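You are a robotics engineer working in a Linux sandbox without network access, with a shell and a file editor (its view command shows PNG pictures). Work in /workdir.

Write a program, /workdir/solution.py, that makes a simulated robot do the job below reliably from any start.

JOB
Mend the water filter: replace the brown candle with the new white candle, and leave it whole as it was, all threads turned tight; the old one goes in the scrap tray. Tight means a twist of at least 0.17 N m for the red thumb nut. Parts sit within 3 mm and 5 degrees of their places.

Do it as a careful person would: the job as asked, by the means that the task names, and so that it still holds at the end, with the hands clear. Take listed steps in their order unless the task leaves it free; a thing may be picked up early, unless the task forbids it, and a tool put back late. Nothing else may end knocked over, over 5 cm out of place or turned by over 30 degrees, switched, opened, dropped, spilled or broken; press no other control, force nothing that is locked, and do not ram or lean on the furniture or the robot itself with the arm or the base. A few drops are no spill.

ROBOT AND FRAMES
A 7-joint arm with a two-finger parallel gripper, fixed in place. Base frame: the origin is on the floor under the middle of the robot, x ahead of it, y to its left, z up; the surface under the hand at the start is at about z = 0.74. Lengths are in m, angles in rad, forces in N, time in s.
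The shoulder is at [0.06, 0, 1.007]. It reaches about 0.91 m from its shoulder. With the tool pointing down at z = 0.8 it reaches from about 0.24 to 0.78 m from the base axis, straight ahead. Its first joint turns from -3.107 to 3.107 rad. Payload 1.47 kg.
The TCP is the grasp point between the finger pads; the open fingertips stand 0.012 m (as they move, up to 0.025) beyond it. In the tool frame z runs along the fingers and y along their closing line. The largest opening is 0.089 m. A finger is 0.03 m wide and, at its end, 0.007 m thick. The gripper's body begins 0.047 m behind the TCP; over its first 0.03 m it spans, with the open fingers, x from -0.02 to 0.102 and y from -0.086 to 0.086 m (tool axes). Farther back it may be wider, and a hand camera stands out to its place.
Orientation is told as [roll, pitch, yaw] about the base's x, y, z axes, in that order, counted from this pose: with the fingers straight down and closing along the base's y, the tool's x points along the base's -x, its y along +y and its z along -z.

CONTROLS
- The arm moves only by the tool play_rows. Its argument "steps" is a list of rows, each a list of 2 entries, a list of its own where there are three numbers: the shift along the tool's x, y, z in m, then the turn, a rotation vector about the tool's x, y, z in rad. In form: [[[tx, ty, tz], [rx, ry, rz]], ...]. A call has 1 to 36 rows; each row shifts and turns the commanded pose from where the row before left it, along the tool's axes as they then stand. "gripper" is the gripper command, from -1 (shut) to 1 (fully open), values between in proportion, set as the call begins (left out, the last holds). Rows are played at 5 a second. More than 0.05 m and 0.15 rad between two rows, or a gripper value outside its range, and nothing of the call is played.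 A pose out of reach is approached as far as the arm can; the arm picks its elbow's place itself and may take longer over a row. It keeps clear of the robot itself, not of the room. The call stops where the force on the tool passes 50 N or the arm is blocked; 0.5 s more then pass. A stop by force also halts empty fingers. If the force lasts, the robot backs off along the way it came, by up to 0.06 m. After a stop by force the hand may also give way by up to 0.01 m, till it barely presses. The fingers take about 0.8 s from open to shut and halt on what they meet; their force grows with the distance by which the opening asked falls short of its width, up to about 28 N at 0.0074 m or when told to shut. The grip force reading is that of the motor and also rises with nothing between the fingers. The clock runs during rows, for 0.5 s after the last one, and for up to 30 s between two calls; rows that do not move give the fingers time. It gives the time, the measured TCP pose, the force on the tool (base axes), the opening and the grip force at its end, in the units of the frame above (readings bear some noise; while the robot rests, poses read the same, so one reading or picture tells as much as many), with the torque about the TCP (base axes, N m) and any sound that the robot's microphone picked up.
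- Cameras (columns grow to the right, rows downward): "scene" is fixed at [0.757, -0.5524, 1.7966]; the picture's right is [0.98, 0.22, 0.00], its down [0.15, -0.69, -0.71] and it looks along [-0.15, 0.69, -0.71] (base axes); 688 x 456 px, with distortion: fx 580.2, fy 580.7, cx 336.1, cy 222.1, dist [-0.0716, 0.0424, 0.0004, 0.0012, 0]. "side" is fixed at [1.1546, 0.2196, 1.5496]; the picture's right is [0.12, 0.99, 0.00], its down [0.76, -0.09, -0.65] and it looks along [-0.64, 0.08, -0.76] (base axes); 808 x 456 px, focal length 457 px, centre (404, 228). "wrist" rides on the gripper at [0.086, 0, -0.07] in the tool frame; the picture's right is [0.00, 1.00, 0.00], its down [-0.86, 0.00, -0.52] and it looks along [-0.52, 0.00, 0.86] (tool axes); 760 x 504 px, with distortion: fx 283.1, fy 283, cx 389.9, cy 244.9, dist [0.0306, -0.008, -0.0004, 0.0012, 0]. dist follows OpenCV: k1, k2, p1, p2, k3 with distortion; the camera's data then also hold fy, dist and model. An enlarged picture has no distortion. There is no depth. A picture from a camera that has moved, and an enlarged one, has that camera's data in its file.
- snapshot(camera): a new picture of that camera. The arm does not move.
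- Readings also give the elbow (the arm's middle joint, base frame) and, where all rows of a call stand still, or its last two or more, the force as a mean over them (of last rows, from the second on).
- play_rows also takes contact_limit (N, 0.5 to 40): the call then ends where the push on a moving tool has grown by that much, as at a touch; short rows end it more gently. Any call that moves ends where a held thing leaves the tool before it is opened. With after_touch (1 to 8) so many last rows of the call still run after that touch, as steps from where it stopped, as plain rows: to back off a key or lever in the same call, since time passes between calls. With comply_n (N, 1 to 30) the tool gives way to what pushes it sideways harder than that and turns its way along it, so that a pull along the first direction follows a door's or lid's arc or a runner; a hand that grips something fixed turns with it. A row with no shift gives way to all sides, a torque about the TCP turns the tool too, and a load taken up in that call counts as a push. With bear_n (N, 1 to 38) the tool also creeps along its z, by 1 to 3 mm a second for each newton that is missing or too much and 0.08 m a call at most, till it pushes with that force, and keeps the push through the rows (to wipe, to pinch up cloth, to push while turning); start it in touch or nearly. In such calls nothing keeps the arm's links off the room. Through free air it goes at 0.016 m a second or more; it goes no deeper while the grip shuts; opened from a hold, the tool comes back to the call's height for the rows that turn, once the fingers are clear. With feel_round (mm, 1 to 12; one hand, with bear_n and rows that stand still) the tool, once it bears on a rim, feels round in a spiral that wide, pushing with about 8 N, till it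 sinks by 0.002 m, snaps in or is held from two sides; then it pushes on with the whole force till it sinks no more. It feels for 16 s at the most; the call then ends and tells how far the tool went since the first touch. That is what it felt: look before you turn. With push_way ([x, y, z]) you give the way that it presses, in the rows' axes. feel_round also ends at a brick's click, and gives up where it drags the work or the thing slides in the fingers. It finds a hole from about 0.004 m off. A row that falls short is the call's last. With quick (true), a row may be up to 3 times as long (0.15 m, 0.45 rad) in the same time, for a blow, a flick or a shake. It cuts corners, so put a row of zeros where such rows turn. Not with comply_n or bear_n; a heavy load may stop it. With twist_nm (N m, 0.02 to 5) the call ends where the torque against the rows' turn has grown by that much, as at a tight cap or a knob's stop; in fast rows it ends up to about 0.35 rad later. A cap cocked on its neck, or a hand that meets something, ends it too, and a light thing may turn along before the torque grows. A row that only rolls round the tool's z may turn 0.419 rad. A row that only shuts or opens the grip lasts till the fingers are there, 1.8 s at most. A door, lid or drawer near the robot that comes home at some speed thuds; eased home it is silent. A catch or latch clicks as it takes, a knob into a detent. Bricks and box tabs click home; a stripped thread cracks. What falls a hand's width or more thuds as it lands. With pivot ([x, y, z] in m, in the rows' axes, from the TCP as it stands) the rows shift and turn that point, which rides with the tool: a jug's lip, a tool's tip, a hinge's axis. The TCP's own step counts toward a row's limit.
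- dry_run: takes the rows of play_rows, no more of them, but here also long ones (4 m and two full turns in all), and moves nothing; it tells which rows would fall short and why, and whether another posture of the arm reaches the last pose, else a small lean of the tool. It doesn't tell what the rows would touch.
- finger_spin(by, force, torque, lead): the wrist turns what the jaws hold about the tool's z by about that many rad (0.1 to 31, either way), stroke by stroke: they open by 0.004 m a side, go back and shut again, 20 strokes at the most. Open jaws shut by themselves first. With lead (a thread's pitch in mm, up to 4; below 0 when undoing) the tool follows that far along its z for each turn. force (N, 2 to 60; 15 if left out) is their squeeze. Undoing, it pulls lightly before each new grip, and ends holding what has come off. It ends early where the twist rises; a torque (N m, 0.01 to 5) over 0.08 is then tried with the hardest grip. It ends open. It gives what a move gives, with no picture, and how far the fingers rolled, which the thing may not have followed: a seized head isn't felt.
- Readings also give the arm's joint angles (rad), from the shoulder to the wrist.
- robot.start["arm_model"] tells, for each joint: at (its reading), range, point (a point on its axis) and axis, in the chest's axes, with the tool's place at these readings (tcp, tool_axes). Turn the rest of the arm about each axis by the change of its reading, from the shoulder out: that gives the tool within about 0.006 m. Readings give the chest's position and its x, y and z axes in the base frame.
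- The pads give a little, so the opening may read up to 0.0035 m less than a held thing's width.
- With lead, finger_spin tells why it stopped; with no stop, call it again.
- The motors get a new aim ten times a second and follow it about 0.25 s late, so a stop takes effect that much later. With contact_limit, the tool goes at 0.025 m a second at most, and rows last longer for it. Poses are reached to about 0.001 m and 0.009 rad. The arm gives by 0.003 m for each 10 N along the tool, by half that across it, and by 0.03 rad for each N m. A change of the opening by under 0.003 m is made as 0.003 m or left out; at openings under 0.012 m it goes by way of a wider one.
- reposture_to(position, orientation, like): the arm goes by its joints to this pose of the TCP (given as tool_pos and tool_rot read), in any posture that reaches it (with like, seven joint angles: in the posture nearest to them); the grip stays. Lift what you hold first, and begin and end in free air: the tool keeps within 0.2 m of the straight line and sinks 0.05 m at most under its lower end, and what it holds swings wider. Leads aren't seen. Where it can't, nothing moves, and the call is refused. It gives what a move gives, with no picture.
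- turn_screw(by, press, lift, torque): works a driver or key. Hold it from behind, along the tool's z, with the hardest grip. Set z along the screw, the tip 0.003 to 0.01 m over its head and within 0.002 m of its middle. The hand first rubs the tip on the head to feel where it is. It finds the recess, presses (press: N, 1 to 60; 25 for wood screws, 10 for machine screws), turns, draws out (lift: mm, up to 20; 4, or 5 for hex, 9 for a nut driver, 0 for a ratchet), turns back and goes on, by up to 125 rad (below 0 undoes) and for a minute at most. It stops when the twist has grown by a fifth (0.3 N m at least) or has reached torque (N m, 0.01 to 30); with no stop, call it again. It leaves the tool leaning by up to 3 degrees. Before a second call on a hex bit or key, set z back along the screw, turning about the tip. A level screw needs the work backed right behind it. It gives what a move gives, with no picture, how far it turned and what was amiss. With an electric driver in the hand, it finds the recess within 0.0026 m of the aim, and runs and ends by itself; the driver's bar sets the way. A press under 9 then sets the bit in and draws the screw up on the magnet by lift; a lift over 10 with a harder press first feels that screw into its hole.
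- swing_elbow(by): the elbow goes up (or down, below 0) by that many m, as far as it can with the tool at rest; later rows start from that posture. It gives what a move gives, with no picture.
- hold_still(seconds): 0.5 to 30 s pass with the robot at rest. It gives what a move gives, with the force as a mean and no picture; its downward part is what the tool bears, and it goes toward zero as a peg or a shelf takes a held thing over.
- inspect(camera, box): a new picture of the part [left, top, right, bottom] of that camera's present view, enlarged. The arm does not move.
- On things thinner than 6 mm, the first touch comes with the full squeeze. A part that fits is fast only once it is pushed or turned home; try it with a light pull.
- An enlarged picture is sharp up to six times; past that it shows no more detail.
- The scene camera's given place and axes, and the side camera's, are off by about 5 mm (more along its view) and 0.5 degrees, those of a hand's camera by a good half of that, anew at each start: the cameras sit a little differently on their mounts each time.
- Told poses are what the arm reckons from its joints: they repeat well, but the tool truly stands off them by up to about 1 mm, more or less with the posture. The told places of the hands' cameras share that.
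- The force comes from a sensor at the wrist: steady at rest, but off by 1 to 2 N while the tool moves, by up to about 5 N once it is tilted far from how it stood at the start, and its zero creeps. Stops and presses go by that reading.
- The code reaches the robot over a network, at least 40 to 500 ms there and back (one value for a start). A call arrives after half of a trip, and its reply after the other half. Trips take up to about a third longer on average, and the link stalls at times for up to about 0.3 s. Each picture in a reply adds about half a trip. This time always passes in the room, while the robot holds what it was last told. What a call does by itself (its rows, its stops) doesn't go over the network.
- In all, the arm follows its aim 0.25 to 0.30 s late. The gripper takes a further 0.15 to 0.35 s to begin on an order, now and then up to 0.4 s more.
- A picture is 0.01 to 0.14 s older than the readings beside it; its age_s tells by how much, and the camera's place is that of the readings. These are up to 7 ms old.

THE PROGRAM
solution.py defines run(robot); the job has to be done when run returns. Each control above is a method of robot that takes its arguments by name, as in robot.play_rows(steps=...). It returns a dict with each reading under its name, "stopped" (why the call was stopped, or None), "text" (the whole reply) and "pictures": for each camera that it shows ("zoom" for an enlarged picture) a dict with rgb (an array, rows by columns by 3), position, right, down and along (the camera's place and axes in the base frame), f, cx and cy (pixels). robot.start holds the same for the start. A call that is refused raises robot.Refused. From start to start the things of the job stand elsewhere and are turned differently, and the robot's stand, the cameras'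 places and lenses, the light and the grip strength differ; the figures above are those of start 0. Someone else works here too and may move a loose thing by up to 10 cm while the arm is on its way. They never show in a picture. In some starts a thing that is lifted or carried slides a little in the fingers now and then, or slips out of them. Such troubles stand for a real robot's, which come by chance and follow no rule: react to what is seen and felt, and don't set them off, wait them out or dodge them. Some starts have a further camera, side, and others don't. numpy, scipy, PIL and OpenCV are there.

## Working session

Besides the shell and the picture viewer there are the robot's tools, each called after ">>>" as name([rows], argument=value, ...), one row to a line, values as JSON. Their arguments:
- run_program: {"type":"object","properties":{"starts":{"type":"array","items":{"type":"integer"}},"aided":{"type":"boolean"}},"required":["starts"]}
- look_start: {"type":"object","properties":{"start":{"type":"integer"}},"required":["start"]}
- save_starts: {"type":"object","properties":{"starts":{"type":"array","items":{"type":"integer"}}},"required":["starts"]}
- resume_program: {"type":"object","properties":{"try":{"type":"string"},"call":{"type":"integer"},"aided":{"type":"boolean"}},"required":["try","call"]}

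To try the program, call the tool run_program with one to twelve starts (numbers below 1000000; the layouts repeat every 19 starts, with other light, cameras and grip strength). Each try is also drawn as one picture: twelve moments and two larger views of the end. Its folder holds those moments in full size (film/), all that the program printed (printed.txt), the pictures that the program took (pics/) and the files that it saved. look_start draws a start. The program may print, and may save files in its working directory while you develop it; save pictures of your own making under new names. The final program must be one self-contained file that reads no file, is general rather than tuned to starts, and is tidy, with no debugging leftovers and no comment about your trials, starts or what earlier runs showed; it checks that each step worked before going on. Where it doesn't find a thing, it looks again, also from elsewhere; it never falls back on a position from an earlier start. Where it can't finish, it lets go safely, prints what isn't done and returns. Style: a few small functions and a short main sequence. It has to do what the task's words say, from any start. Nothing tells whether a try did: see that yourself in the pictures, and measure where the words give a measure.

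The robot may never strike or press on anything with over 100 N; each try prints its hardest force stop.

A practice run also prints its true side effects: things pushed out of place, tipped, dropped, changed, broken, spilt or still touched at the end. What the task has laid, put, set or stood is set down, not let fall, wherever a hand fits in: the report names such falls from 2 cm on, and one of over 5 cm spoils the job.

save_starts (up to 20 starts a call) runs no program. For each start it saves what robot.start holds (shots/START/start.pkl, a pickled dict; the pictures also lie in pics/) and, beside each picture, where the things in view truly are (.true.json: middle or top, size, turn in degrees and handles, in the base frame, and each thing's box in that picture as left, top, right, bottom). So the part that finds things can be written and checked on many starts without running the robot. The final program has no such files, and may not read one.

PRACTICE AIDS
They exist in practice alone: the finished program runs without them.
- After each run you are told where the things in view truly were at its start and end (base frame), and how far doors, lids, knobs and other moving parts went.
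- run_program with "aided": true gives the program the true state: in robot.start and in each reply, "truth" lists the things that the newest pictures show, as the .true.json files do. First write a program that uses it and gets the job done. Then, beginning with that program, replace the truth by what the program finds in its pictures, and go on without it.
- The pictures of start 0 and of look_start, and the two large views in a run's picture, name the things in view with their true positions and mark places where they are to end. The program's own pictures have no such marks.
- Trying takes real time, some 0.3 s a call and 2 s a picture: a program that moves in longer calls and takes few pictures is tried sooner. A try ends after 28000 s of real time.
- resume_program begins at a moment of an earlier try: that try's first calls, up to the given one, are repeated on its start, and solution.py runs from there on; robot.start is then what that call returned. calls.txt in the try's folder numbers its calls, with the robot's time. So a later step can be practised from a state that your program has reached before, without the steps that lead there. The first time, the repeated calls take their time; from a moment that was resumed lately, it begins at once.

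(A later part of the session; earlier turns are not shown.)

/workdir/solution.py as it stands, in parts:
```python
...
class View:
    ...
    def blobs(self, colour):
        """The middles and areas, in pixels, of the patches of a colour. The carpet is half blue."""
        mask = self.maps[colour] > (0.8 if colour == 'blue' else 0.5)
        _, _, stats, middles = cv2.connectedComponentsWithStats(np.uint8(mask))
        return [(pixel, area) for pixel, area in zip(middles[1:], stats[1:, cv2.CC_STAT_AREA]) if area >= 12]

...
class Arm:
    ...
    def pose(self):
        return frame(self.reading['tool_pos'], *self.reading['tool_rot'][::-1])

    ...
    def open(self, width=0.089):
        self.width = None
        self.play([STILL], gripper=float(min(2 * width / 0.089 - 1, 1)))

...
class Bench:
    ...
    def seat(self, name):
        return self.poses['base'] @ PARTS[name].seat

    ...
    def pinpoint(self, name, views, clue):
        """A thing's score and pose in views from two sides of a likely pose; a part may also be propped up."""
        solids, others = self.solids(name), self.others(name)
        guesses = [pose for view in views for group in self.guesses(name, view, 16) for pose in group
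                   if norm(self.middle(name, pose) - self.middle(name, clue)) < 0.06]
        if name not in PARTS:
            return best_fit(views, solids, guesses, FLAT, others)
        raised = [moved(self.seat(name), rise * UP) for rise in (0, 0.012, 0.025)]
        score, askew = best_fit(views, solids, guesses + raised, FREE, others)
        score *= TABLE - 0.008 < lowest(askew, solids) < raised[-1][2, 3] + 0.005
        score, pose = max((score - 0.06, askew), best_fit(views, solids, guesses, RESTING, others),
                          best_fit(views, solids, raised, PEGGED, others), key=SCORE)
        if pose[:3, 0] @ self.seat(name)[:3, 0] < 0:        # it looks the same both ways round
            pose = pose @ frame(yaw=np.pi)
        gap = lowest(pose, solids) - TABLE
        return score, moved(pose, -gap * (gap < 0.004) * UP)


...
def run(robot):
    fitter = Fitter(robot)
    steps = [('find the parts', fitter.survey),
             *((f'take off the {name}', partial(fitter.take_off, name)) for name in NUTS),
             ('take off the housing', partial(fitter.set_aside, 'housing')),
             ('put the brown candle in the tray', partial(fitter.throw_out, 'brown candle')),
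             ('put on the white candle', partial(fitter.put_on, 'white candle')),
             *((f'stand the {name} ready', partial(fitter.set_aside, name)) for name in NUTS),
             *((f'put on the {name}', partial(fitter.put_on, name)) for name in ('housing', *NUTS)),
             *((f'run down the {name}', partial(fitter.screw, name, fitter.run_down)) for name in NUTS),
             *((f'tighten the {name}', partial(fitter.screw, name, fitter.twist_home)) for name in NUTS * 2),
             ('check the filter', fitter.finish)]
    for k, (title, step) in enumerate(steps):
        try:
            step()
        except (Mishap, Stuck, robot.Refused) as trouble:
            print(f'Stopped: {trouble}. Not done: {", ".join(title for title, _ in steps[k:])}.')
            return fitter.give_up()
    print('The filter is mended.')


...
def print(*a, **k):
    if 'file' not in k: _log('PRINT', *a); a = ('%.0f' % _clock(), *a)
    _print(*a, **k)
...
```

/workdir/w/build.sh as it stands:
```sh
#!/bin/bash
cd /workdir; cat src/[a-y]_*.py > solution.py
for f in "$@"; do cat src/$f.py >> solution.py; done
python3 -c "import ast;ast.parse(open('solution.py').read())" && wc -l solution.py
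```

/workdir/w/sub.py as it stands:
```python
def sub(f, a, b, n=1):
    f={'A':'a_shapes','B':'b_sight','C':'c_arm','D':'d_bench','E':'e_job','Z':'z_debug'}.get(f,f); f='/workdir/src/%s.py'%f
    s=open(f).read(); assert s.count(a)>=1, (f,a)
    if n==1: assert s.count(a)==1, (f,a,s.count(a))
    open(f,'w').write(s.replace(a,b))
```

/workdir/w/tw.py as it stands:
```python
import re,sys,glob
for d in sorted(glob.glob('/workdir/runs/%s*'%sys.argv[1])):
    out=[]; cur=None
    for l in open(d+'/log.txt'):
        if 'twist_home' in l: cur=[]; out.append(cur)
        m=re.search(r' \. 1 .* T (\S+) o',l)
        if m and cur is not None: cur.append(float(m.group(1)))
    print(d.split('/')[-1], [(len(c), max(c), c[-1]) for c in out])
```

View /workdir/runs/030_start129/film.png

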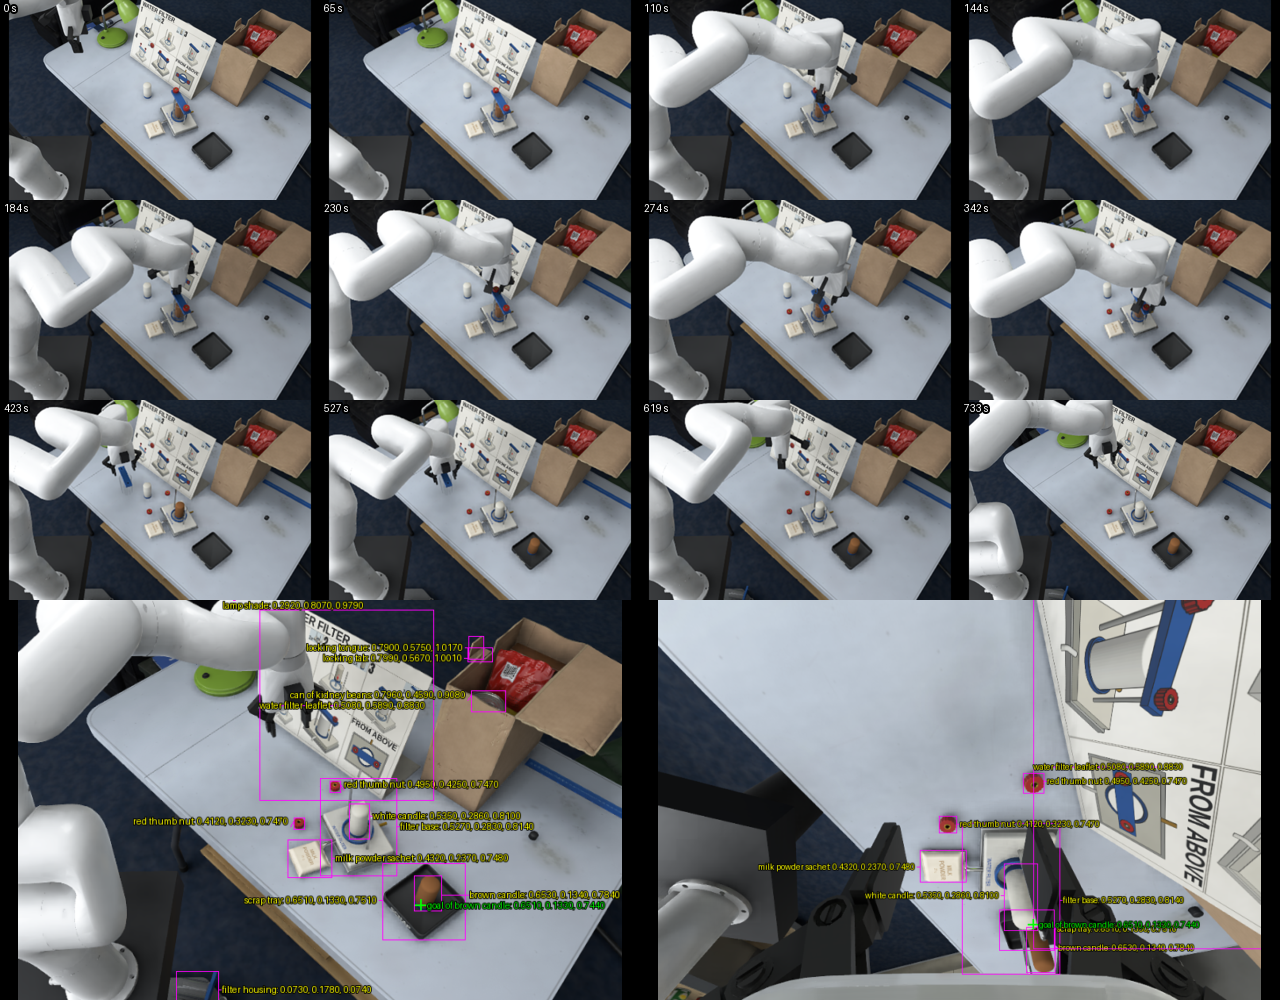

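```bash
cd /workdir; for f in runs/0*/log.txt; do grep -H -B1 "PRINT.*slipped in the fingers" $f | grep -v "^--" | cut -c1-200 | sed 's/  */ /g; s/runs\///; s/\/log.txt//; s/j7.* o / o /; s/stopped in row/row/; s/PRINT//; s/it slipped.*//' | paste - - ; done | cut -c1-210
```

```text
012_start10- 341.3 . 13 [0.5433, 0.3858, 0.9304]  o 0.0 20.0 row 8: the held thing left the tool; th	012_start10: 341.3  The brown candle: 
012_start12- 501.7 . 15 [0.488, 0.3088, 0.9397]  o 0.0 14.5 row 11: the held thing left the tool; t	012_start12: 501.7  The white candle: 
012_start12-5147.6 . 1 [0.609, 0.1803, 0.9044]  o 0.0 22.2 row 1: the held thing left the tool; th	012_start12:5147.6  The right nut: 
012_start17- 354.0 . 13 [0.5959, 0.214, 0.9625]  o 0.0304 2.5 row 9: the held thing left the tool; th	012_start17: 354.0  The housing: 
015_start101- 409.0 . 13 [0.4712, -0.2443, 0.9009]  o 0.0 20.6 row 5: the held thing left the tool; th	015_start101: 409.0  The brown candle: 
015_start104- 156.3 . 35 [0.5124, 0.1469, 0.9352]  o 0.0 22.8 row 13: the held thing left the tool; t	015_start104: 156.3  The left nut: 
017_start8- 595.6 . 16 [0.3748, 0.4401, 0.9047]  o 0.0343 2.0 row 7: the held thing left the tool; th	017_start8: 595.6  The housing: 
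020_start12- 725.9 . 18 [0.3124, 0.4234, 0.8853]  o 0.0364 2.3 row 8: the held thing left the tool; th	020_start12: 725.9  The housing: 
020_start8- 403.5 . 15 [0.3922, 0.2938, 0.8601]  o 0.0 16.0 row 8: the held thing left the tool; th	020_start8: 403.5  The right nut: 
022_start12- 850.0 . 18 [0.4932, 0.3413, 0.9488]  o 0.0 23.2 row 16: the held thing left the tool; t	022_start12: 850.0  The white candle: 
022_start8- 178.4 . 9 [0.3482, 0.518, 0.9347]  o 0.0 23.0 row 9: the held thing left the tool; th	022_start8: 178.4  The left nut: 
022_start8- 722.4 . 15 [0.4637, 0.3891, 0.9512]  o 0.0 20.2 row 12: the held thing left the tool; t	022_start8: 722.4  The white candle: 
023_start20- 979.9 . 28 [0.4753, 0.3392, 0.952]  o 0.0 14.9 row 13: the held thing left the tool; t	023_start20: 979.9  The left nut: 
023_start25- 320.7 true right nut [-1.3 0. 0.3] tilt 0 0	023_start25: 334.8  The right nut: 
024_start31- 635.5 . 13 [0.5672, 0.1889, 0.9227]  o 0.0451 0.0 row 6: the held thing left the tool; th	024_start31: 635.5  The housing: 
024_start31-1024.0 . 11 [0.3924, 0.2561, 0.8204]  o 0.0 22.3 row 5: the held thing left the tool; th	024_start31:1024.0  The left nut: 
024_start32- 441.1 . 13 [0.4769, 0.321, 0.91]  o 0.0 17.2 row 6: the held thing left the tool; th	024_start32: 441.1  The brown candle: 
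024_start32- 873.1 . 6 [0.2548, 0.4901, 0.9401]  o 0.0 20.3 row 4: the held thing left the tool; th	024_start32: 873.1  The left nut: 
024_start35- 454.4 . 13 [0.3912, 0.4414, 0.9393]  o 0.0 22.5 row 13: the held thing left the tool; t	024_start35: 454.4  The right nut: 
025_start111- 378.9 . 13 [0.5841, 0.2926, 0.9451]  o 0.0131 2.5 row 8: the held thing left the tool; th	025_start111: 378.9  The housing: 
026_start41- 623.5 . 10 [0.4692, 0.3442, 0.8882]  o 0.0145 1.7 row 7: the held thing left the tool; th	026_start41: 623.5  The white candle: 
026_start44- 886.2 . 28 [0.41, -0.0418, 0.9426]  o 0.0 22.6 row 17: the held thing left the tool; t	026_start44: 886.2  The right nut: 
026_start44-1060.6 . 15 [0.4651, 0.0334, 0.823]  o 0.0 21.0 row 5: the held thing left the tool; th	026_start44:1060.6  The right nut: 
026_start46-1093.0 . 28 [0.4411, 0.4155, 0.9382]  o 0.0 22.2 row 8: the held thing left the tool; th	026_start46:1093.0  The right nut: 
026_start46-1411.0 . 8 [0.3197, 0.3973, 0.8772]  o 0.0044 2.8 row 5: the held thing left the tool; th	026_start46:1411.0  The housing: 
026_start50-1026.9 . 4 [0.3577, 0.4383, 0.934]  o 0.0 22.5 row 4: the held thing left the tool; th	026_start50:1026.9  The right nut: 
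027_start51- 601.0 . 16 [0.2982, 0.4537, 0.9986]  o 0.0412 1.8 row 16: the held thing left the tool; t	027_start51: 601.0  The housing: 
027_start51- 645.5 . 16 [0.2975, 0.4543, 0.8847]  o 0.0351 2.3 row 5: the held thing left the tool; th	027_start51: 645.5  The housing: 
027_start58- 793.6 . 13 [0.355, 0.3872, 0.9446]  o 0.0 22.5 row 11: the held thing left the tool; t	027_start58: 793.6  The left nut: 
028_start124- 520.8 . 16 [0.3974, 0.5798, 0.951]  o 0.0101 2.4 row 11: the held thing left the tool; t	028_start124: 520.8  The housing: 
029_start64- 730.4 . 16 [0.1973, 0.3872, 0.9365]  o 0.0 22.2 row 16: the held thing left the tool; t	029_start64: 730.4  The left nut: 
030_start129- 535.4 . 11 [0.4223, 0.3656, 0.9999]  o 0.0008 0.0 row 6: the held thing left the tool; th	030_start129: 535.4  The housing: 
```

```bash
cd /workdir; for d in runs/030_*; do echo -n "$(grep -c ' 12 8 ' $d/log.txt)/$(grep -c ' 30 8 4' $d/log.txt) "; done; echo; python3 w/tw.py 030; python3 - <<'EOF'
exec(open('w/sub.py').read())
sub('B', "of the patches of a colour. The carpet is half blue.", "of the patches of a colour; blue counts only where it is strong.")
sub('D', """        if pose[:3, 0] @ self.seat(name)[:3, 0] < 0:        # it looks the same both ways round
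""", """        if pose[:3, 0] @ self.seat(name)[:3, 0] < 0:        # of two poses that look alike, the less turned one
""")
sub('E', """Not done: {", ".join(title for title, _ in steps[k:])}.')""", """Not done: {", ".join(dict(steps[k:]))}.')""")
EOF
awk 'length>120{print FILENAME": "FNR": "length}' src/[a-y]_*.py; w/build.sh; python3 -m pyflakes solution.py 2>&1 | head; grep -n "#" solution.py | grep -v "# ----"; python3 - <<'EOF'
import ast,re
s=open('/workdir/solution.py').read(); t=ast.parse(s)
fs=[(n.end_lineno-n.lineno+1,n.name) for n in ast.walk(t) if isinstance(n,ast.FunctionDef)]
print(len(fs),sorted(fs)[-10:])
for _,n in fs:
    if len(re.findall(r'\b'+n+r'\b',s))<2: print('unused',n)
for n in t.body:
    if isinstance(n,ast.Assign):
        for x in ast.walk(n.targets[0]):
            if isinstance(x,ast.Name) and len(re.findall(r'\b'+x.id+r'\b',s))<2: print('unused',x.id)
    if isinstance(n,(ast.Import,ast.ImportFrom)):
        for a in n.names:
            k=a.asname or a.name
            if len(re.findall(r'\b'+k+r'\b',s))<2: print('unused',k)
EOF
```

```text
1/0 0/0 1/0 3/4 1/0 0/0 0/0 1/0 2/0 
030_start128 [(13, 0.51, 0.38), (7, 0.43, 0.36), (6, 0.35, 0.35), (7, 0.39, 0.39)]
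030_start129 []
030_start130 [(11, 0.33, 0.31), (10, 0.37, 0.34), (5, 0.4, 0.27), (10, 0.38, 0.37)]
030_start131 [(6, 0.4, 0.36), (9, 0.4, 0.24), (9, 0.38, 0.27), (8, 0.35, 0.34)]
030_start132 [(6, 0.38, 0.23), (14, 0.41, 0.41), (6, 0.29, 0.29), (5, 0.32, 0.3)]
030_start133 [(8, 0.37, 0.25), (6, 0.28, 0.28), (5, 0.32, 0.22), (7, 0.39, 0.34)]
030_start134 [(10, 0.34, 0.23), (7, 0.37, 0.37), (5, 0.34, 0.34), (6, 0.47, 0.34)]
030_start135 [(9, 0.36, 0.24), (10, 0.37, 0.25), (5, 0.32, 0.27), (6, 0.3, 0.3)]
030_start136 [(6, 0.38, 0.18), (10, 0.4, 0.32), (5, 0.35, 0.35), (6, 0.37, 0.37)]
1309 solution.py
python3.13: No module named pyflakes
772:        if pose[:3, 0] @ self.seat(name)[:3, 0] < 0:        # of two poses that look alike, the less turned one
780:HIGH = 1.06                     # above all that stands on the table
957:SWING = 2.6                     # half a stroke of the wrist
958:TIGHT = 0.2                     # N m
158 [(17, 'mount_part'), (17, 'reach_for'), (18, 'choose'), (18, 'edges'), (19, 'picture'), (19, 'run'), (20, 'grasps'), (21, 'guesses'), (23, 'survey'), (39, 'fit')]
```

```bash
cd /workdir; sed -n '/put_on white/,/screw/p' runs/030_start131/log.txt | grep "mount_part\| \. \|release\|best\|put_on" | cut -c1-135 | sed 's/  */ /g; s/stopped in row/r/'
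```

```text
 468.2 put_on white candle 
 494.7 mount_part (0.0001 -0.0000 -0.0746 y0.81 t0.00)
 498.1 best blue+white 9 0.3s 0.74 (0.0007 0.0002 -0.0747 y0.81 t0.01) d137
 509.4 . 17 5 [0.5954, 0.2136, 0.8492] j7 -1.623 F [0.2, -0.1, 0.6] T 0.01 o 0.0352 28.3 r 15: the force on the tool ch
 512.6 . 12 8 [0.5957, 0.214, 0.8492] j7 -1.623 F [-2.0, -1.6, 7.2] T 0.01 o 0.0352 27.8 
 529.5 . 30 8 4 [0.5944, 0.2114, 0.8496] j7 -1.66 F [6.9, 9.3, 3.8] T 0.02 o 0.0352 28.2 
 546.5 . 30 8 4 [0.5972, 0.2132, 0.8494] j7 -1.644 F [-3.5, 5.3, 7.6] T -0.03 o 0.0352 28.2 
 563.5 . 30 8 4 [0.596, 0.2133, 0.849] j7 -1.662 F [-1.8, 2.0, 8.4] T -0.03 o 0.0352 27.8 
 569.3 best blue+white 9 0.3s 0.76 (-0.0007 0.0004 -0.0790 y0.84 t0.01) d140
 577.9 . 17 5 [0.5961, 0.214, 0.8656] j7 -1.646 F [-0.3, -0.2, -1.0] T 0.01 o 0.0352 28.3 r 9: the force on the tool ch
 581.1 . 12 8 [0.5963, 0.214, 0.8493] j7 -1.637 F [-3.4, -2.5, 7.3] T 0.01 o 0.0352 28.1 
 581.1 release (-0.0008 0.0005 -0.0786 y0.81 t0.00)
 591.1 put_on housing 
 620.2 mount_part (-0.0004 -0.0000 -0.0891 y0.00 t0.00)
 623.6 best blue+glass 9 0.1s 0.84 (-0.0007 0.0004 -0.0911 y0.09 t0.01) d149
 635.3 . 19 5 [0.5958, 0.2136, 0.8609] j7 -1.562 F [-0.5, -0.9, 0.1] T 0.02 o 0.0556 27.4 r 19: the force on the tool c
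 635.3 release (-0.0007 0.0005 -0.0911 y0.09 t0.01)
 642.0 put_on left nut 
 671.4 mount_part (-0.0005 0.0000 -0.0275 y0.19 t0.00)
 673.6 best red+brass 9 0.4s 0.91 (0.0003 0.0005 -0.0280 y0.20 t0.00) d156
 681.0 . 10 5 [0.566, 0.2481, 0.9145] j7 -1.642 F [-0.4, -0.5, 0.3] T 0.01 o 0.024 27.2 r 7: the force on the tool chan
 684.2 . 12 8 [0.5659, 0.2477, 0.9138] j7 -1.641 F [-4.0, -3.1, 7.6] T 0.01 o 0.024 28.0 
 687.0 . 30 8 4 [0.5648, 0.2466, 0.9063] j7 -1.649 F [0.0, -0.5, -0.2] T 0.01 o 0.024 28.1 r 11: it sank and bears agai
 687.0 release (-0.0001 0.0005 -0.0276 y0.19 t0.01)
 692.5 put_on right nut 
 718.7 mount_part (-0.0010 0.0000 -0.0273 y-0.29 t0.01)
 721.3 best red+brass 9 0.5s 0.92 (0.0001 0.0002 -0.0252 y-0.29 t0.01) d163
 729.3 . 9 5 [0.6277, 0.1789, 0.9038] j7 -1.782 F [0.3, -0.6, 0.2] T -0.01 o 0.0232 28.2 r 9: the force on the tool cha
 729.3 release (-0.0001 0.0002 -0.0251 y-0.29 t0.01)
```

>>> run_program(starts=[137,138,139,140,141,142,143,144,145,146])

```text
start 137: the program ran to its end; ended at 1218 s after 588 calls; force stops 0; side effects: none; picture: runs/031_start137/film.png
truly, at the start (base frame, m): filter base middle [0.465, 0.294, 0.814], turned -41.0 degrees; white candle middle [0.375, 0.466, 0.78], turned -22.0 degrees; filter housing middle [0.47, 0.299, 0.821], turned -41.0 degrees; red thumb nut middle [0.435, 0.33, 0.88], turned -41.0 degrees; red thumb nut middle [0.504, 0.269, 0.88], turned -41.0 degrees; brown candle middle [0.47, 0.299, 0.81], turned -41.0 degrees; scrap tray top [0.667, 0.252, 0.744], turned -30.0 degrees; milk powder sachet middle [0.403, 0.208, 0.748], turned -42.0 degrees
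truly, at the end (base frame, m): filter base middle [0.462, 0.29, 0.814], turned -41.0 degrees; white candle middle [0.466, 0.296, 0.81], turned -22.0 degrees; filter housing middle [0.466, 0.296, 0.821], turned -41.0 degrees; red thumb nut middle [0.432, 0.326, 0.88], turned 78.0 degrees; red thumb nut middle [0.501, 0.266, 0.88], turned -116.0 degrees; brown candle middle [0.667, 0.253, 0.784], turned -41.0 degrees; scrap tray top [0.667, 0.252, 0.744], turned -30.0 degrees; milk powder sachet middle [0.4, 0.204, 0.748], turned -40.0 degrees; scrap tray middle [0.667, 0.252, 0.751], turned -30.0 degrees
truly, parts that move: locking tongue turns from 0 (shut) to 60 (open) degrees: -6 at the start, -6 to -6 on the way, -6 at the end; locking tab turns from 0 (shut) to 90 (open) degrees: -0 at the start, -0 to -0 on the way, -0 at the end; cardboard box lid turns from 0 (shut) to 180 (open) degrees: 179.5 at the start, 179.5 to 179.5 on the way, 179.5 at the end; tuck flap turns from 0 (shut) to 90 (open) degrees: 3 at the start, 3 to 3 on the way, 3 at the end; lamp shade turns from -50 (shut) to 40 (open) degrees: 0 at the start, 0 to 0 on the way, 0 at the end; lamp gooseneck turns from -70 (shut) to 70 (open) degrees: -0 at the start, -0 to -0 on the way, -0 at the end
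The filter is mended.

start 138: the program ran to its end; ended at 887 s after 566 calls; force stops 0; side effects: none; picture: runs/031_start138/film.png
truly, at the start (base frame, m): filter base middle [0.529, 0.313, 0.814], turned -37.0 degrees; white candle middle [0.382, 0.465, 0.78], turned -55.0 degrees; filter housing middle [0.534, 0.32, 0.821], turned -37.0 degrees; red thumb nut middle [0.497, 0.347, 0.88], turned -37.0 degrees; red thumb nut middle [0.571, 0.292, 0.88], turned -37.0 degrees; brown candle middle [0.534, 0.32, 0.81], turned -37.0 degrees; scrap tray top [0.657, 0.215, 0.744], turned -45.0 degrees; milk powder sachet middle [0.474, 0.223, 0.748], turned -37.0 degrees
truly, at the end (base frame, m): filter base middle [0.529, 0.314, 0.814], turned -37.0 degrees; white candle middle [0.534, 0.32, 0.81], turned -40.0 degrees; filter housing middle [0.533, 0.32, 0.821], turned -37.0 degrees; red thumb nut middle [0.497, 0.347, 0.88], turned 107.0 degrees; red thumb nut middle [0.571, 0.292, 0.88], turned 179.0 degrees; brown candle middle [0.657, 0.216, 0.784], turned -7.0 degrees; scrap tray top [0.657, 0.215, 0.744], turned -45.0 degrees; milk powder sachet middle [0.474, 0.223, 0.748], turned -37.0 degrees; scrap tray middle [0.657, 0.215, 0.751], turned -45.0 degrees
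truly, parts that move: locking tongue turns from 0 (shut) to 60 (open) degrees: -6 at the start, -6 to -6 on the way, -6 at the end; locking tab turns from 0 (shut) to 90 (open) degrees: -0 at the start, -0 to -0 on the way, -0 at the end; cardboard box lid turns from 0 (shut) to 180 (open) degrees: 179.5 at the start, 179.5 to 179.5 on the way, 179.5 at the end; tuck flap turns from 0 (shut) to 90 (open) degrees: 3 at the start, 3 to 3 on the way, 3 at the end; lamp shade turns from -50 (shut) to 40 (open) degrees: 0 at the start, 0 to 0 on the way, 0 at the end; lamp gooseneck turns from -70 (shut) to 70 (open) degrees: -0 at the start, -0 to -0 on the way, -0 at the end; lamp neck turns from -35 (shut) to 30 (open) degrees: 0.2 at the start, 0.2 to 0.2 on the way, 0.2 at the end; lamp button slides from 0 (shut) to 3 (open) mm: -0 at the start, -0 to -0 on the way, -0 at the end
The filter is mended.

start 139: the program ran to its end; ended at 1045 s after 580 calls; force stops 0; side effects: none; picture: runs/031_start139/film.png
truly, at the start (base frame, m): filter base middle [0.463, -0.245, 0.814], turned -84.0 degrees; white candle middle [0.488, -0.047, 0.78], turned -84.0 degrees; filter housing middle [0.47, -0.244, 0.821], turned -84.0 degrees; red thumb nut middle [0.466, -0.198, 0.88], turned -84.0 degrees; red thumb nut middle [0.475, -0.29, 0.88], turned -84.0 degrees; brown candle middle [0.47, -0.244, 0.81], turned -84.0 degrees; scrap tray top [0.486, -0.418, 0.744], turned -79.0 degrees
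truly, at the end (base frame, m): filter base middle [0.46, -0.245, 0.814], turned -88.0 degrees; white candle middle [0.468, -0.245, 0.81], turned -118.0 degrees; filter housing middle [0.468, -0.244, 0.821], turned -88.0 degrees; red thumb nut middle [0.467, -0.199, 0.88], turned -153.0 degrees; red thumb nut middle [0.469, -0.291, 0.88], turned 10.0 degrees; brown candle middle [0.486, -0.418, 0.784], turned -84.0 degrees; scrap tray top [0.486, -0.418, 0.744], turned -79.0 degrees; milk powder sachet middle [0.356, -0.264, 0.748], turned -82.0 degrees; scrap tray middle [0.486, -0.418, 0.751], turned -79.0 degrees
truly, parts that move: locking tongue turns from 0 (shut) to 60 (open) degrees: -6 at the start, -6 to -6 on the way, -6 at the end; locking tab turns from 0 (shut) to 90 (open) degrees: -0 at the start, -0 to -0 on the way, -0 at the end; cardboard box lid turns from 0 (shut) to 180 (open) degrees: 179.5 at the start, 179.5 to 179.5 on the way, 179.5 at the end; tuck flap turns from 0 (shut) to 90 (open) degrees: 3 at the start, 3 to 3 on the way, 3 at the end; lamp shade turns from -50 (shut) to 40 (open) degrees: 0 at the start, 0 to 0 on the way, 0 at the end; lamp gooseneck turns from -70 (shut) to 70 (open) degrees: -0 at the start, -0 to -0 on the way, -0 at the end; lamp neck turns from -35 (shut) to 30 (open) degrees: 0.2 at the start, 0.2 to 0.2 on the way, 0.2 at the end; lamp button slides from 0 (shut) to 3 (open) mm: -0 at the start, -0 to -0 on the way, -0 at the end
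The filter is mended.

start 140: the program ran to its end; ended at 923 s after 569 calls; force stops 0; side effects: none; picture: runs/031_start140/film.png
truly, at the start (base frame, m): filter base middle [0.434, 0.272, 0.814], turned -59.0 degrees; white candle middle [0.365, 0.391, 0.78], turned -44.0 degrees; filter housing middle [0.44, 0.276, 0.821], turned -59.0 degrees; red thumb nut middle [0.417, 0.315, 0.88], turned -59.0 degrees; red thumb nut middle [0.464, 0.236, 0.88], turned -59.0 degrees; brown candle middle [0.44, 0.276, 0.81], turned -59.0 degrees; scrap tray top [0.573, 0.157, 0.744], turned -50.0 degrees; milk powder sachet middle [0.348, 0.209, 0.748], turned -59.0 degrees; scrap tray middle [0.573, 0.157, 0.751], turned -50.0 degrees
truly, at the end (base frame, m): filter base middle [0.432, 0.27, 0.814], turned -61.0 degrees; white candle middle [0.439, 0.274, 0.81], turned -45.0 degrees; filter housing middle [0.439, 0.274, 0.821], turned -61.0 degrees; red thumb nut middle [0.417, 0.314, 0.88], turned 60.0 degrees; red thumb nut middle [0.461, 0.234, 0.88], turned 129.0 degrees; brown candle middle [0.573, 0.156, 0.784], turned -60.0 degrees; scrap tray top [0.573, 0.157, 0.744], turned -50.0 degrees; milk powder sachet middle [0.346, 0.208, 0.748], turned -58.0 degrees; scrap tray middle [0.573, 0.157, 0.751], turned -50.0 degrees
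truly, parts that move: locking tongue turns from 0 (shut) to 60 (open) degrees: -6 at the start, -6 to -6 on the way, -6 at the end; locking tab turns from 0 (shut) to 90 (open) degrees: -0 at the start, -0 to -0 on the way, -0 at the end; cardboard box lid turns from 0 (shut) to 180 (open) degrees: 179.5 at the start, 179.5 to 179.5 on the way, 179.5 at the end; tuck flap turns from 0 (shut) to 90 (open) degrees: 3 at the start, 3 to 3 on the way, 3 at the end; lamp shade turns from -50 (shut) to 40 (open) degrees: 0 at the start, 0 to 0 on the way, 0 at the end; lamp gooseneck turns from -70 (shut) to 70 (open) degrees: 0 at the start, 0 to 0 on the way, 0 at the end; lamp neck turns from -35 (shut) to 30 (open) degrees: 0.2 at the start, 0.2 to 0.2 on the way, 0.2 at the end; lamp button slides from 0 (shut) to 3 (open) mm: -0 at the start, -0 to -0 on the way, -0 at the end
The filter is mended.

start 141: the program ran to its end; ended at 905 s after 571 calls; force stops 0; side effects: none; picture: runs/031_start141/film.png
truly, at the start (base frame, m): filter base middle [0.562, 0.274, 0.814], turned -39.0 degrees; white candle middle [0.464, 0.39, 0.78], turned -21.0 degrees; filter housing middle [0.567, 0.28, 0.821], turned -39.0 degrees; red thumb nut middle [0.531, 0.309, 0.88], turned -39.0 degrees; red thumb nut middle [0.602, 0.251, 0.88], turned -39.0 degrees; brown candle middle [0.567, 0.28, 0.81], turned -39.0 degrees; scrap tray top [0.692, 0.13, 0.744], turned -42.0 degrees; milk powder sachet middle [0.503, 0.186, 0.748], turned -39.0 degrees
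truly, at the end (base frame, m): filter base middle [0.561, 0.273, 0.814], turned -41.0 degrees; white candle middle [0.565, 0.279, 0.81], turned -23.0 degrees; filter housing middle [0.566, 0.279, 0.821], turned -41.0 degrees; red thumb nut middle [0.531, 0.309, 0.88], turned -161.0 degrees; red thumb nut middle [0.601, 0.249, 0.88], turned 175.0 degrees; brown candle middle [0.692, 0.131, 0.784], turned -39.0 degrees; scrap tray top [0.692, 0.13, 0.744], turned -42.0 degrees; milk powder sachet middle [0.501, 0.185, 0.748], turned -38.0 degrees; scrap tray middle [0.692, 0.13, 0.751], turned -42.0 degrees
truly, parts that move: locking tongue turns from 0 (shut) to 60 (open) degrees: -6 at the start, -6 to -6 on the way, -6 at the end; locking tab turns from 0 (shut) to 90 (open) degrees: -0 at the start, -0 to -0 on the way, -0 at the end; cardboard box lid turns from 0 (shut) to 180 (open) degrees: 179.5 at the start, 179.5 to 179.5 on the way, 179.5 at the end; lamp shade turns from -50 (shut) to 40 (open) degrees: 0 at the start, 0 to 0 on the way, 0 at the end; lamp neck turns from -35 (shut) to 30 (open) degrees: 0.2 at the start, 0.2 to 0.2 on the way, 0.2 at the end; lamp button slides from 0 (shut) to 3 (open) mm: -0 at the start, -0 to -0 on the way, -0 at the end; tuck flap turns from 0 (shut) to 90 (open) degrees: 3 at the start, 3 to 3 on the way, 3 at the end
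The filter is mended.

start 142: the program ran to its end; ended at 941 s after 543 calls; force stops 0; side effects: none; picture: runs/031_start142/film.png
truly, at the start (base frame, m): filter base middle [0.538, 0.328, 0.814], turned -43.0 degrees; white candle middle [0.436, 0.442, 0.78], turned -49.0 degrees; filter housing middle [0.543, 0.333, 0.821], turned -43.0 degrees; red thumb nut middle [0.509, 0.365, 0.88], turned -43.0 degrees; red thumb nut middle [0.577, 0.302, 0.88], turned -43.0 degrees; brown candle middle [0.543, 0.333, 0.81], turned -43.0 degrees; scrap tray top [0.625, 0.178, 0.744], turned -56.0 degrees; milk powder sachet middle [0.473, 0.243, 0.748], turned -43.0 degrees
truly, at the end (base frame, m): filter base middle [0.537, 0.327, 0.814], turned -43.0 degrees; white candle middle [0.542, 0.333, 0.81], turned -65.0 degrees; filter housing middle [0.542, 0.333, 0.821], turned -43.0 degrees; red thumb nut middle [0.509, 0.364, 0.88], turned -173.0 degrees; red thumb nut middle [0.576, 0.302, 0.88], turned 110.0 degrees; brown candle middle [0.625, 0.178, 0.784], turned -43.0 degrees; scrap tray top [0.625, 0.178, 0.744], turned -56.0 degrees; milk powder sachet middle [0.473, 0.243, 0.748], turned -43.0 degrees; scrap tray middle [0.625, 0.178, 0.751], turned -56.0 degrees
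truly, parts that move: locking tongue turns from 0 (shut) to 60 (open) degrees: -6 at the start, -6 to -6 on the way, -6 at the end; locking tab turns from 0 (shut) to 90 (open) degrees: -0 at the start, -0 to -0 on the way, -0 at the end; lamp shade turns from -50 (shut) to 40 (open) degrees: 0 at the start, 0 to 0 on the way, 0 at the end; lamp gooseneck turns from -70 (shut) to 70 (open) degrees: -0 at the start, -0 to -0 on the way, -0 at the end; lamp neck turns from -35 (shut) to 30 (open) degrees: 0.2 at the start, 0.2 to 0.2 on the way, 0.2 at the end; lamp button slides from 0 (shut) to 3 (open) mm: -0 at the start, -0 to -0 on the way, -0 at the end; cardboard box lid turns from 0 (shut) to 180 (open) degrees: 179.5 at the start, 179.5 to 179.5 on the way, 179.5 at the end
The filter is mended.

start 143: the program ran to its end; ended at 1154 s after 610 calls; force stops 0; side effects: none; picture: runs/031_start143/film.png
truly, at the start (base frame, m): filter base middle [0.536, 0.382, 0.814], turned -60.0 degrees; white candle middle [0.467, 0.539, 0.78], turned -9.0 degrees; filter housing middle [0.543, 0.386, 0.821], turned -60.0 degrees; red thumb nut middle [0.52, 0.426, 0.88], turned -60.0 degrees; red thumb nut middle [0.566, 0.346, 0.88], turned -60.0 degrees; brown candle middle [0.543, 0.386, 0.81], turned -60.0 degrees; scrap tray top [0.722, 0.241, 0.744], turned -62.0 degrees; milk powder sachet middle [0.449, 0.321, 0.748], turned -60.0 degrees
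truly, at the end (base frame, m): filter base middle [0.536, 0.382, 0.814], turned -60.0 degrees; white candle middle [0.543, 0.386, 0.81], turned -55.0 degrees; filter housing middle [0.543, 0.386, 0.821], turned -61.0 degrees; red thumb nut middle [0.52, 0.426, 0.88], turned 73.0 degrees; red thumb nut middle [0.565, 0.346, 0.88], turned 66.0 degrees; brown candle middle [0.72, 0.241, 0.784], turned -61.0 degrees; scrap tray top [0.722, 0.241, 0.744], turned -62.0 degrees; milk powder sachet middle [0.449, 0.321, 0.748], turned -60.0 degrees
truly, parts that move: locking tongue turns from 0 (shut) to 60 (open) degrees: -6 at the start, -6 to -6 on the way, -6 at the end; locking tab turns from 0 (shut) to 90 (open) degrees: -0 at the start, -0 to -0 on the way, -0 at the end; cardboard box lid turns from 0 (shut) to 180 (open) degrees: 179.5 at the start, 179.5 to 179.5 on the way, 179.5 at the end; tuck flap turns from 0 (shut) to 90 (open) degrees: 3 at the start, 3 to 3 on the way, 3 at the end; lamp shade turns from -50 (shut) to 40 (open) degrees: 0 at the start, 0 to 0 on the way, 0 at the end; lamp gooseneck turns from -70 (shut) to 70 (open) degrees: -0 at the start, -0 to -0 on the way, -0 at the end
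The housing: it slipped in the fingers. Trying again.
The housing: it slipped in the fingers. Trying again.
The filter is mended.

start 144: the program ran to its end; ended at 916 s after 565 calls; force stops 0; side effects: none; picture: runs/031_start144/film.png
truly, at the start (base frame, m): filter base middle [0.461, 0.27, 0.814], turned -37.0 degrees; white candle middle [0.383, 0.372, 0.78], turned -37.0 degrees; filter housing middle [0.466, 0.276, 0.821], turned -37.0 degrees; red thumb nut middle [0.429, 0.304, 0.88], turned -37.0 degrees; red thumb nut middle [0.502, 0.249, 0.88], turned -37.0 degrees; brown candle middle [0.466, 0.276, 0.81], turned -37.0 degrees; scrap tray top [0.648, 0.164, 0.744], turned -37.0 degrees
truly, at the end (base frame, m): filter base middle [0.461, 0.27, 0.814], turned -37.0 degrees; white candle middle [0.465, 0.277, 0.81], turned -66.0 degrees; filter housing middle [0.465, 0.276, 0.821], turned -37.0 degrees; red thumb nut middle [0.429, 0.304, 0.88], turned 144.0 degrees; red thumb nut middle [0.502, 0.249, 0.88], turned 155.0 degrees; brown candle middle [0.649, 0.164, 0.784], turned -36.0 degrees; scrap tray top [0.648, 0.164, 0.744], turned -37.0 degrees; milk powder sachet middle [0.405, 0.18, 0.748], turned -37.0 degrees; scrap tray middle [0.648, 0.164, 0.751], turned -37.0 degrees
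truly, parts that move: locking tongue turns from 0 (shut) to 60 (open) degrees: -6 at the start, -6 to -6 on the way, -6 at the end; locking tab turns from 0 (shut) to 90 (open) degrees: -0 at the start, -0 to -0 on the way, -0 at the end; cardboard box lid turns from 0 (shut) to 180 (open) degrees: 179.5 at the start, 179.5 to 179.5 on the way, 179.5 at the end; tuck flap turns from 0 (shut) to 90 (open) degrees: 3 at the start, 3 to 3 on the way, 3 at the end; lamp shade turns from -50 (shut) to 40 (open) degrees: 0 at the start, 0 to 0 on the way, 0 at the end
The filter is mended.

start 145: the program ran to its end; ended at 1003 s after 599 calls; force stops 0; side effects: none; picture: runs/031_start145/film.png
truly, at the start (base frame, m): filter base middle [0.565, 0.181, 0.814], turned -12.0 degrees; white candle middle [0.488, 0.309, 0.78], turned -21.0 degrees; filter housing middle [0.567, 0.189, 0.821], turned -12.0 degrees; red thumb nut middle [0.522, 0.199, 0.88], turned -12.0 degrees; red thumb nut middle [0.612, 0.179, 0.88], turned -12.0 degrees; brown candle middle [0.567, 0.189, 0.81], turned -12.0 degrees; scrap tray top [0.782, 0.084, 0.744], turned -33.0 degrees; water filter leaflet middle [0.558, 0.513, 0.883], turned -42.0 degrees; lamp shade middle [0.362, 0.736, 0.979], turned to 0.0 degrees (shut -50.0, open 40.0)
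truly, at the end (base frame, m): filter base middle [0.564, 0.179, 0.814], turned -15.0 degrees; white candle middle [0.565, 0.186, 0.81], turned -23.0 degrees; filter housing middle [0.565, 0.187, 0.821], turned -15.0 degrees; red thumb nut middle [0.521, 0.198, 0.88], turned 10.0 degrees; red thumb nut middle [0.61, 0.175, 0.88], turned 160.0 degrees; brown candle middle [0.783, 0.085, 0.784], turned -163.0 degrees; scrap tray top [0.782, 0.084, 0.744], turned -33.0 degrees; milk powder sachet middle [0.551, 0.074, 0.748], turned -10.0 degrees; scrap tray middle [0.782, 0.084, 0.751], turned -33.0 degrees
truly, parts that move: lamp shade turns from -50 (shut) to 40 (open) degrees: 0 at the start, 0 to 0 on the way, 0 at the end; locking tongue turns from 0 (shut) to 60 (open) degrees: -6 at the start, -6 to -6 on the way, -6 at the end; locking tab turns from 0 (shut) to 90 (open) degrees: -0 at the start, -0 to -0 on the way, -0 at the end; cardboard box lid turns from 0 (shut) to 180 (open) degrees: 179.5 at the start, 179.5 to 179.5 on the way, 179.5 at the end; tuck flap turns from 0 (shut) to 90 (open) degrees: 3 at the start, 3 to 3 on the way, 3 at the end
The right nut: the fingers did not close on it. Trying again.
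The filter is mended.

start 146: the program ran to its end; ended at 930 s after 551 calls; force stops 0; side effects: none; picture: runs/031_start146/film.png
truly, at the start (base frame, m): filter base middle [0.476, 0.314, 0.814], turned -22.0 degrees; white candle middle [0.397, 0.442, 0.78], turned -13.0 degrees; filter housing middle [0.479, 0.321, 0.821], turned -22.0 degrees; red thumb nut middle [0.436, 0.338, 0.88], turned -22.0 degrees; red thumb nut middle [0.522, 0.304, 0.88], turned -22.0 degrees; brown candle middle [0.479, 0.321, 0.81], turned -22.0 degrees; scrap tray top [0.625, 0.171, 0.744], turned -18.0 degrees; milk powder sachet middle [0.446, 0.212, 0.748], turned -22.0 degrees
truly, at the end (base frame, m): filter base middle [0.475, 0.312, 0.814], turned -22.0 degrees; white candle middle [0.478, 0.32, 0.81], turned -28.0 degrees; filter housing middle [0.479, 0.32, 0.821], turned -23.0 degrees; red thumb nut middle [0.436, 0.337, 0.88], turned 154.0 degrees; red thumb nut middle [0.521, 0.302, 0.88], turned 117.0 degrees; brown candle middle [0.625, 0.17, 0.784], turned -22.0 degrees; scrap tray top [0.625, 0.171, 0.744], turned -18.0 degrees; milk powder sachet middle [0.446, 0.21, 0.748], turned -21.0 degrees; scrap tray middle [0.625, 0.171, 0.751], turned -18.0 degrees
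truly, parts that move: locking tongue turns from 0 (shut) to 60 (open) degrees: -6 at the start, -6 to -6 on the way, -6 at the end; locking tab turns from 0 (shut) to 90 (open) degrees: -0 at the start, -0 to -0 on the way, -0 at the end; cardboard box lid turns from 0 (shut) to 180 (open) degrees: 179.5 at the start, 179.5 to 179.5 on the way, 179.5 at the end; tuck flap turns from 0 (shut) to 90 (open) degrees: 3 at the start, 3 to 3 on the way, 3 at the end; lamp shade turns from -50 (shut) to 40 (open) degrees: 0 at the start, 0 to 0 on the way, 0 at the end
The filter is mended.
```

```bash
cd /workdir && wc -l solution.py && python3 -c "import ast;ast.parse(open('solution.py').read());print('ok')" && grep -n "open(\|truth\|imwrite\|\.save(\|pickle\|debug\|DEBUG" solution.py; ls; ls -d */031* 2>/dev/null | head -20
```

```text
1309 solution.py
ok
578:    def open(self, width=0.089):
1027:        self.arm.open(gape(self.span(name, hand)))
1043:        self.arm.open(gape(self.span(name, self.arm.pose)))
1057:            arm.open(PARTS[name].width + 0.01)
1220:            self.arm.open(max(self.arm.reading['opening'] + 0.012, 0.04))
pics
runs
shots
solution.py
src
src_bak1
src_bak2
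src_bak3
src_bak4
src_bak5
src_bak6
start0
w
runs/031_start137
runs/031_start138
runs/031_start139
runs/031_start140
runs/031_start141
runs/031_start142
runs/031_start143
runs/031_start144
runs/031_start145
runs/031_start146
```

```bash
cd /workdir && grep -n "#" solution.py | head -120; tail -90 solution.py
```

```text
31:# ---------------------------------------------------------------- frames and shapes
226:# ---------------------------------------------------------------- pictures
447:# ---------------------------------------------------------------- arm
604:# ---------------------------------------------------------------- what stands where
772:        if pose[:3, 0] @ self.seat(name)[:3, 0] < 0:        # of two poses that look alike, the less turned one
778:# ---------------------------------------------------------------- looking and travelling
780:HIGH = 1.06                     # above all that stands on the table
954:# ---------------------------------------------------------------- handling the parts
957:SWING = 2.6                     # half a stroke of the wrist
958:TIGHT = 0.2                     # N m
            self.arm.open(max(self.arm.reading['opening'] + 0.012, 0.04))
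        self.arm.go(self.above(self.arm.pose), 0.012)

    def until(self, name, done, action):
        """Look at a part and act on it, again and again, till it is seen to be done."""
        self.tried = []
        for _ in range(12):
            try:
                if not self.held:
                    self.find(name)
                    if done():
                        return
                action()
            except Mishap as mishap:
                print(f'The {name}: {mishap}. Trying again.')
                self.back_off()
        raise Stuck(f'the {name} would not go to its place')

    def bring(self, name, done, deliver):
        def action():
            if not self.held:
                self.pick(name)
            deliver()
        self.until(name, done, action)

    def take_off(self, name):
        """Get a nut off the filter; one that has fallen may lie till there is more room round it."""
        self.bring(name, lambda: self.bench.middle(name)[2] < TABLE + 0.06, self.park)

    def set_aside(self, name):
        def stands_clear():
            pose = self.bench.poses[name]
            return tilt(pose) < 0.2 and not self.bench.over('base', pose[:3, 3], (0.09, 0.07))
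        self.bring(name, stands_clear, self.park)

    def throw_out(self, name):
        def in_tray():
            point = self.bench.middle(name)
            if point[2] > TABLE + 0.05:
                return False
            self.find('tray')
            return self.bench.over('tray', point, (0.04, 0.045))
        self.bring(name, in_tray, lambda: self.park() if endwise(self.grip) else self.scrap())

    def put_on(self, name):
        def on_its_seat():
            return self.bench.above_seat(name) < 0.003 + THREAD * (name in NUTS)
        self.bring(name, on_its_seat, lambda: self.park() if tilt(self.grip) > 0.25 else self.mount_part())

    def screw(self, name, how):
        """Turn a nut on in the given way, and see that it is down on the housing then."""
        turned = []
        self.until(name, lambda: turned and self.bench.above_seat(name) < 0.0018, lambda: turned.append(how(name)))

    def finish(self):
        """Look once more at the tray and the filter, and take the hand away."""
        self.throw_out('brown candle')
        self.find('base')
        self.hover(apply(self.bench.poses['base'], (0, -0.12, 0)), level=HIGH)

    def give_up(self):
        """Set down what is held, and take the hand away."""
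        def lower_here():
            self.arm.touch(moved(self.arm.pose, (TABLE + 0.025 - self.arm.pose[2, 3]) * UP))
            self.release()
        for step in (self.back_off, self.park, lower_here, self.back_off):
            with suppress(Mishap, Stuck, self.robot.Refused):
                if self.held or step == self.back_off:
                    step()


def run(robot):
    fitter = Fitter(robot)
    steps = [('find the parts', fitter.survey),
             *((f'take off the {name}', partial(fitter.take_off, name)) for name in NUTS),
             ('take off the housing', partial(fitter.set_aside, 'housing')),
             ('put the brown candle in the tray', partial(fitter.throw_out, 'brown candle')),
             ('put on the white candle', partial(fitter.put_on, 'white candle')),
             *((f'stand the {name} ready', partial(fitter.set_aside, name)) for name in NUTS),
             *((f'put on the {name}', partial(fitter.put_on, name)) for name in ('housing', *NUTS)),
             *((f'run down the {name}', partial(fitter.screw, name, fitter.run_down)) for name in NUTS),
             *((f'tighten the {name}', partial(fitter.screw, name, fitter.twist_home)) for name in NUTS * 2),
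             ('check the filter', fitter.finish)]
    for k, (title, step) in enumerate(steps):
        try:
            step()
        except (Mishap, Stuck, robot.Refused) as trouble:
            print(f'Stopped: {trouble}. Not done: {", ".join(dict(steps[k:]))}.')
            return fitter.give_up()
    print('The filter is mended.')
```

```bash
cd /workdir && for d in runs/031_*; do echo "== $d"; ls $d | tr '\n' ' '; echo; cat $d/printed.txt; done; cmp solution.py runs/031_start137/solution.py 2>&1 | head -1
```

```text
== runs/031_start137
calls.txt film film.png pics printed.txt solution.py 
The filter is mended.
== runs/031_start138
calls.txt film film.png pics printed.txt solution.py 
The filter is mended.
== runs/031_start139
calls.txt film film.png pics printed.txt solution.py 
The filter is mended.
== runs/031_start140
calls.txt film film.png pics printed.txt solution.py 
The filter is mended.
== runs/031_start141
calls.txt film film.png pics printed.txt solution.py 
The filter is mended.
== runs/031_start142
calls.txt film film.png pics printed.txt solution.py 
The filter is mended.
== runs/031_start143
calls.txt film film.png pics printed.txt solution.py 
The housing: it slipped in the fingers. Trying again.
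The housing: it slipped in the fingers. Trying again.
The filter is mended.
== runs/031_start144
calls.txt film film.png pics printed.txt solution.py 
The filter is mended.
== runs/031_start145
calls.txt film film.png pics printed.txt solution.py 
The right nut: the fingers did not close on it. Trying again.
The filter is mended.
== runs/031_start146
calls.txt film film.png pics printed.txt solution.py 
The filter is mended.
```

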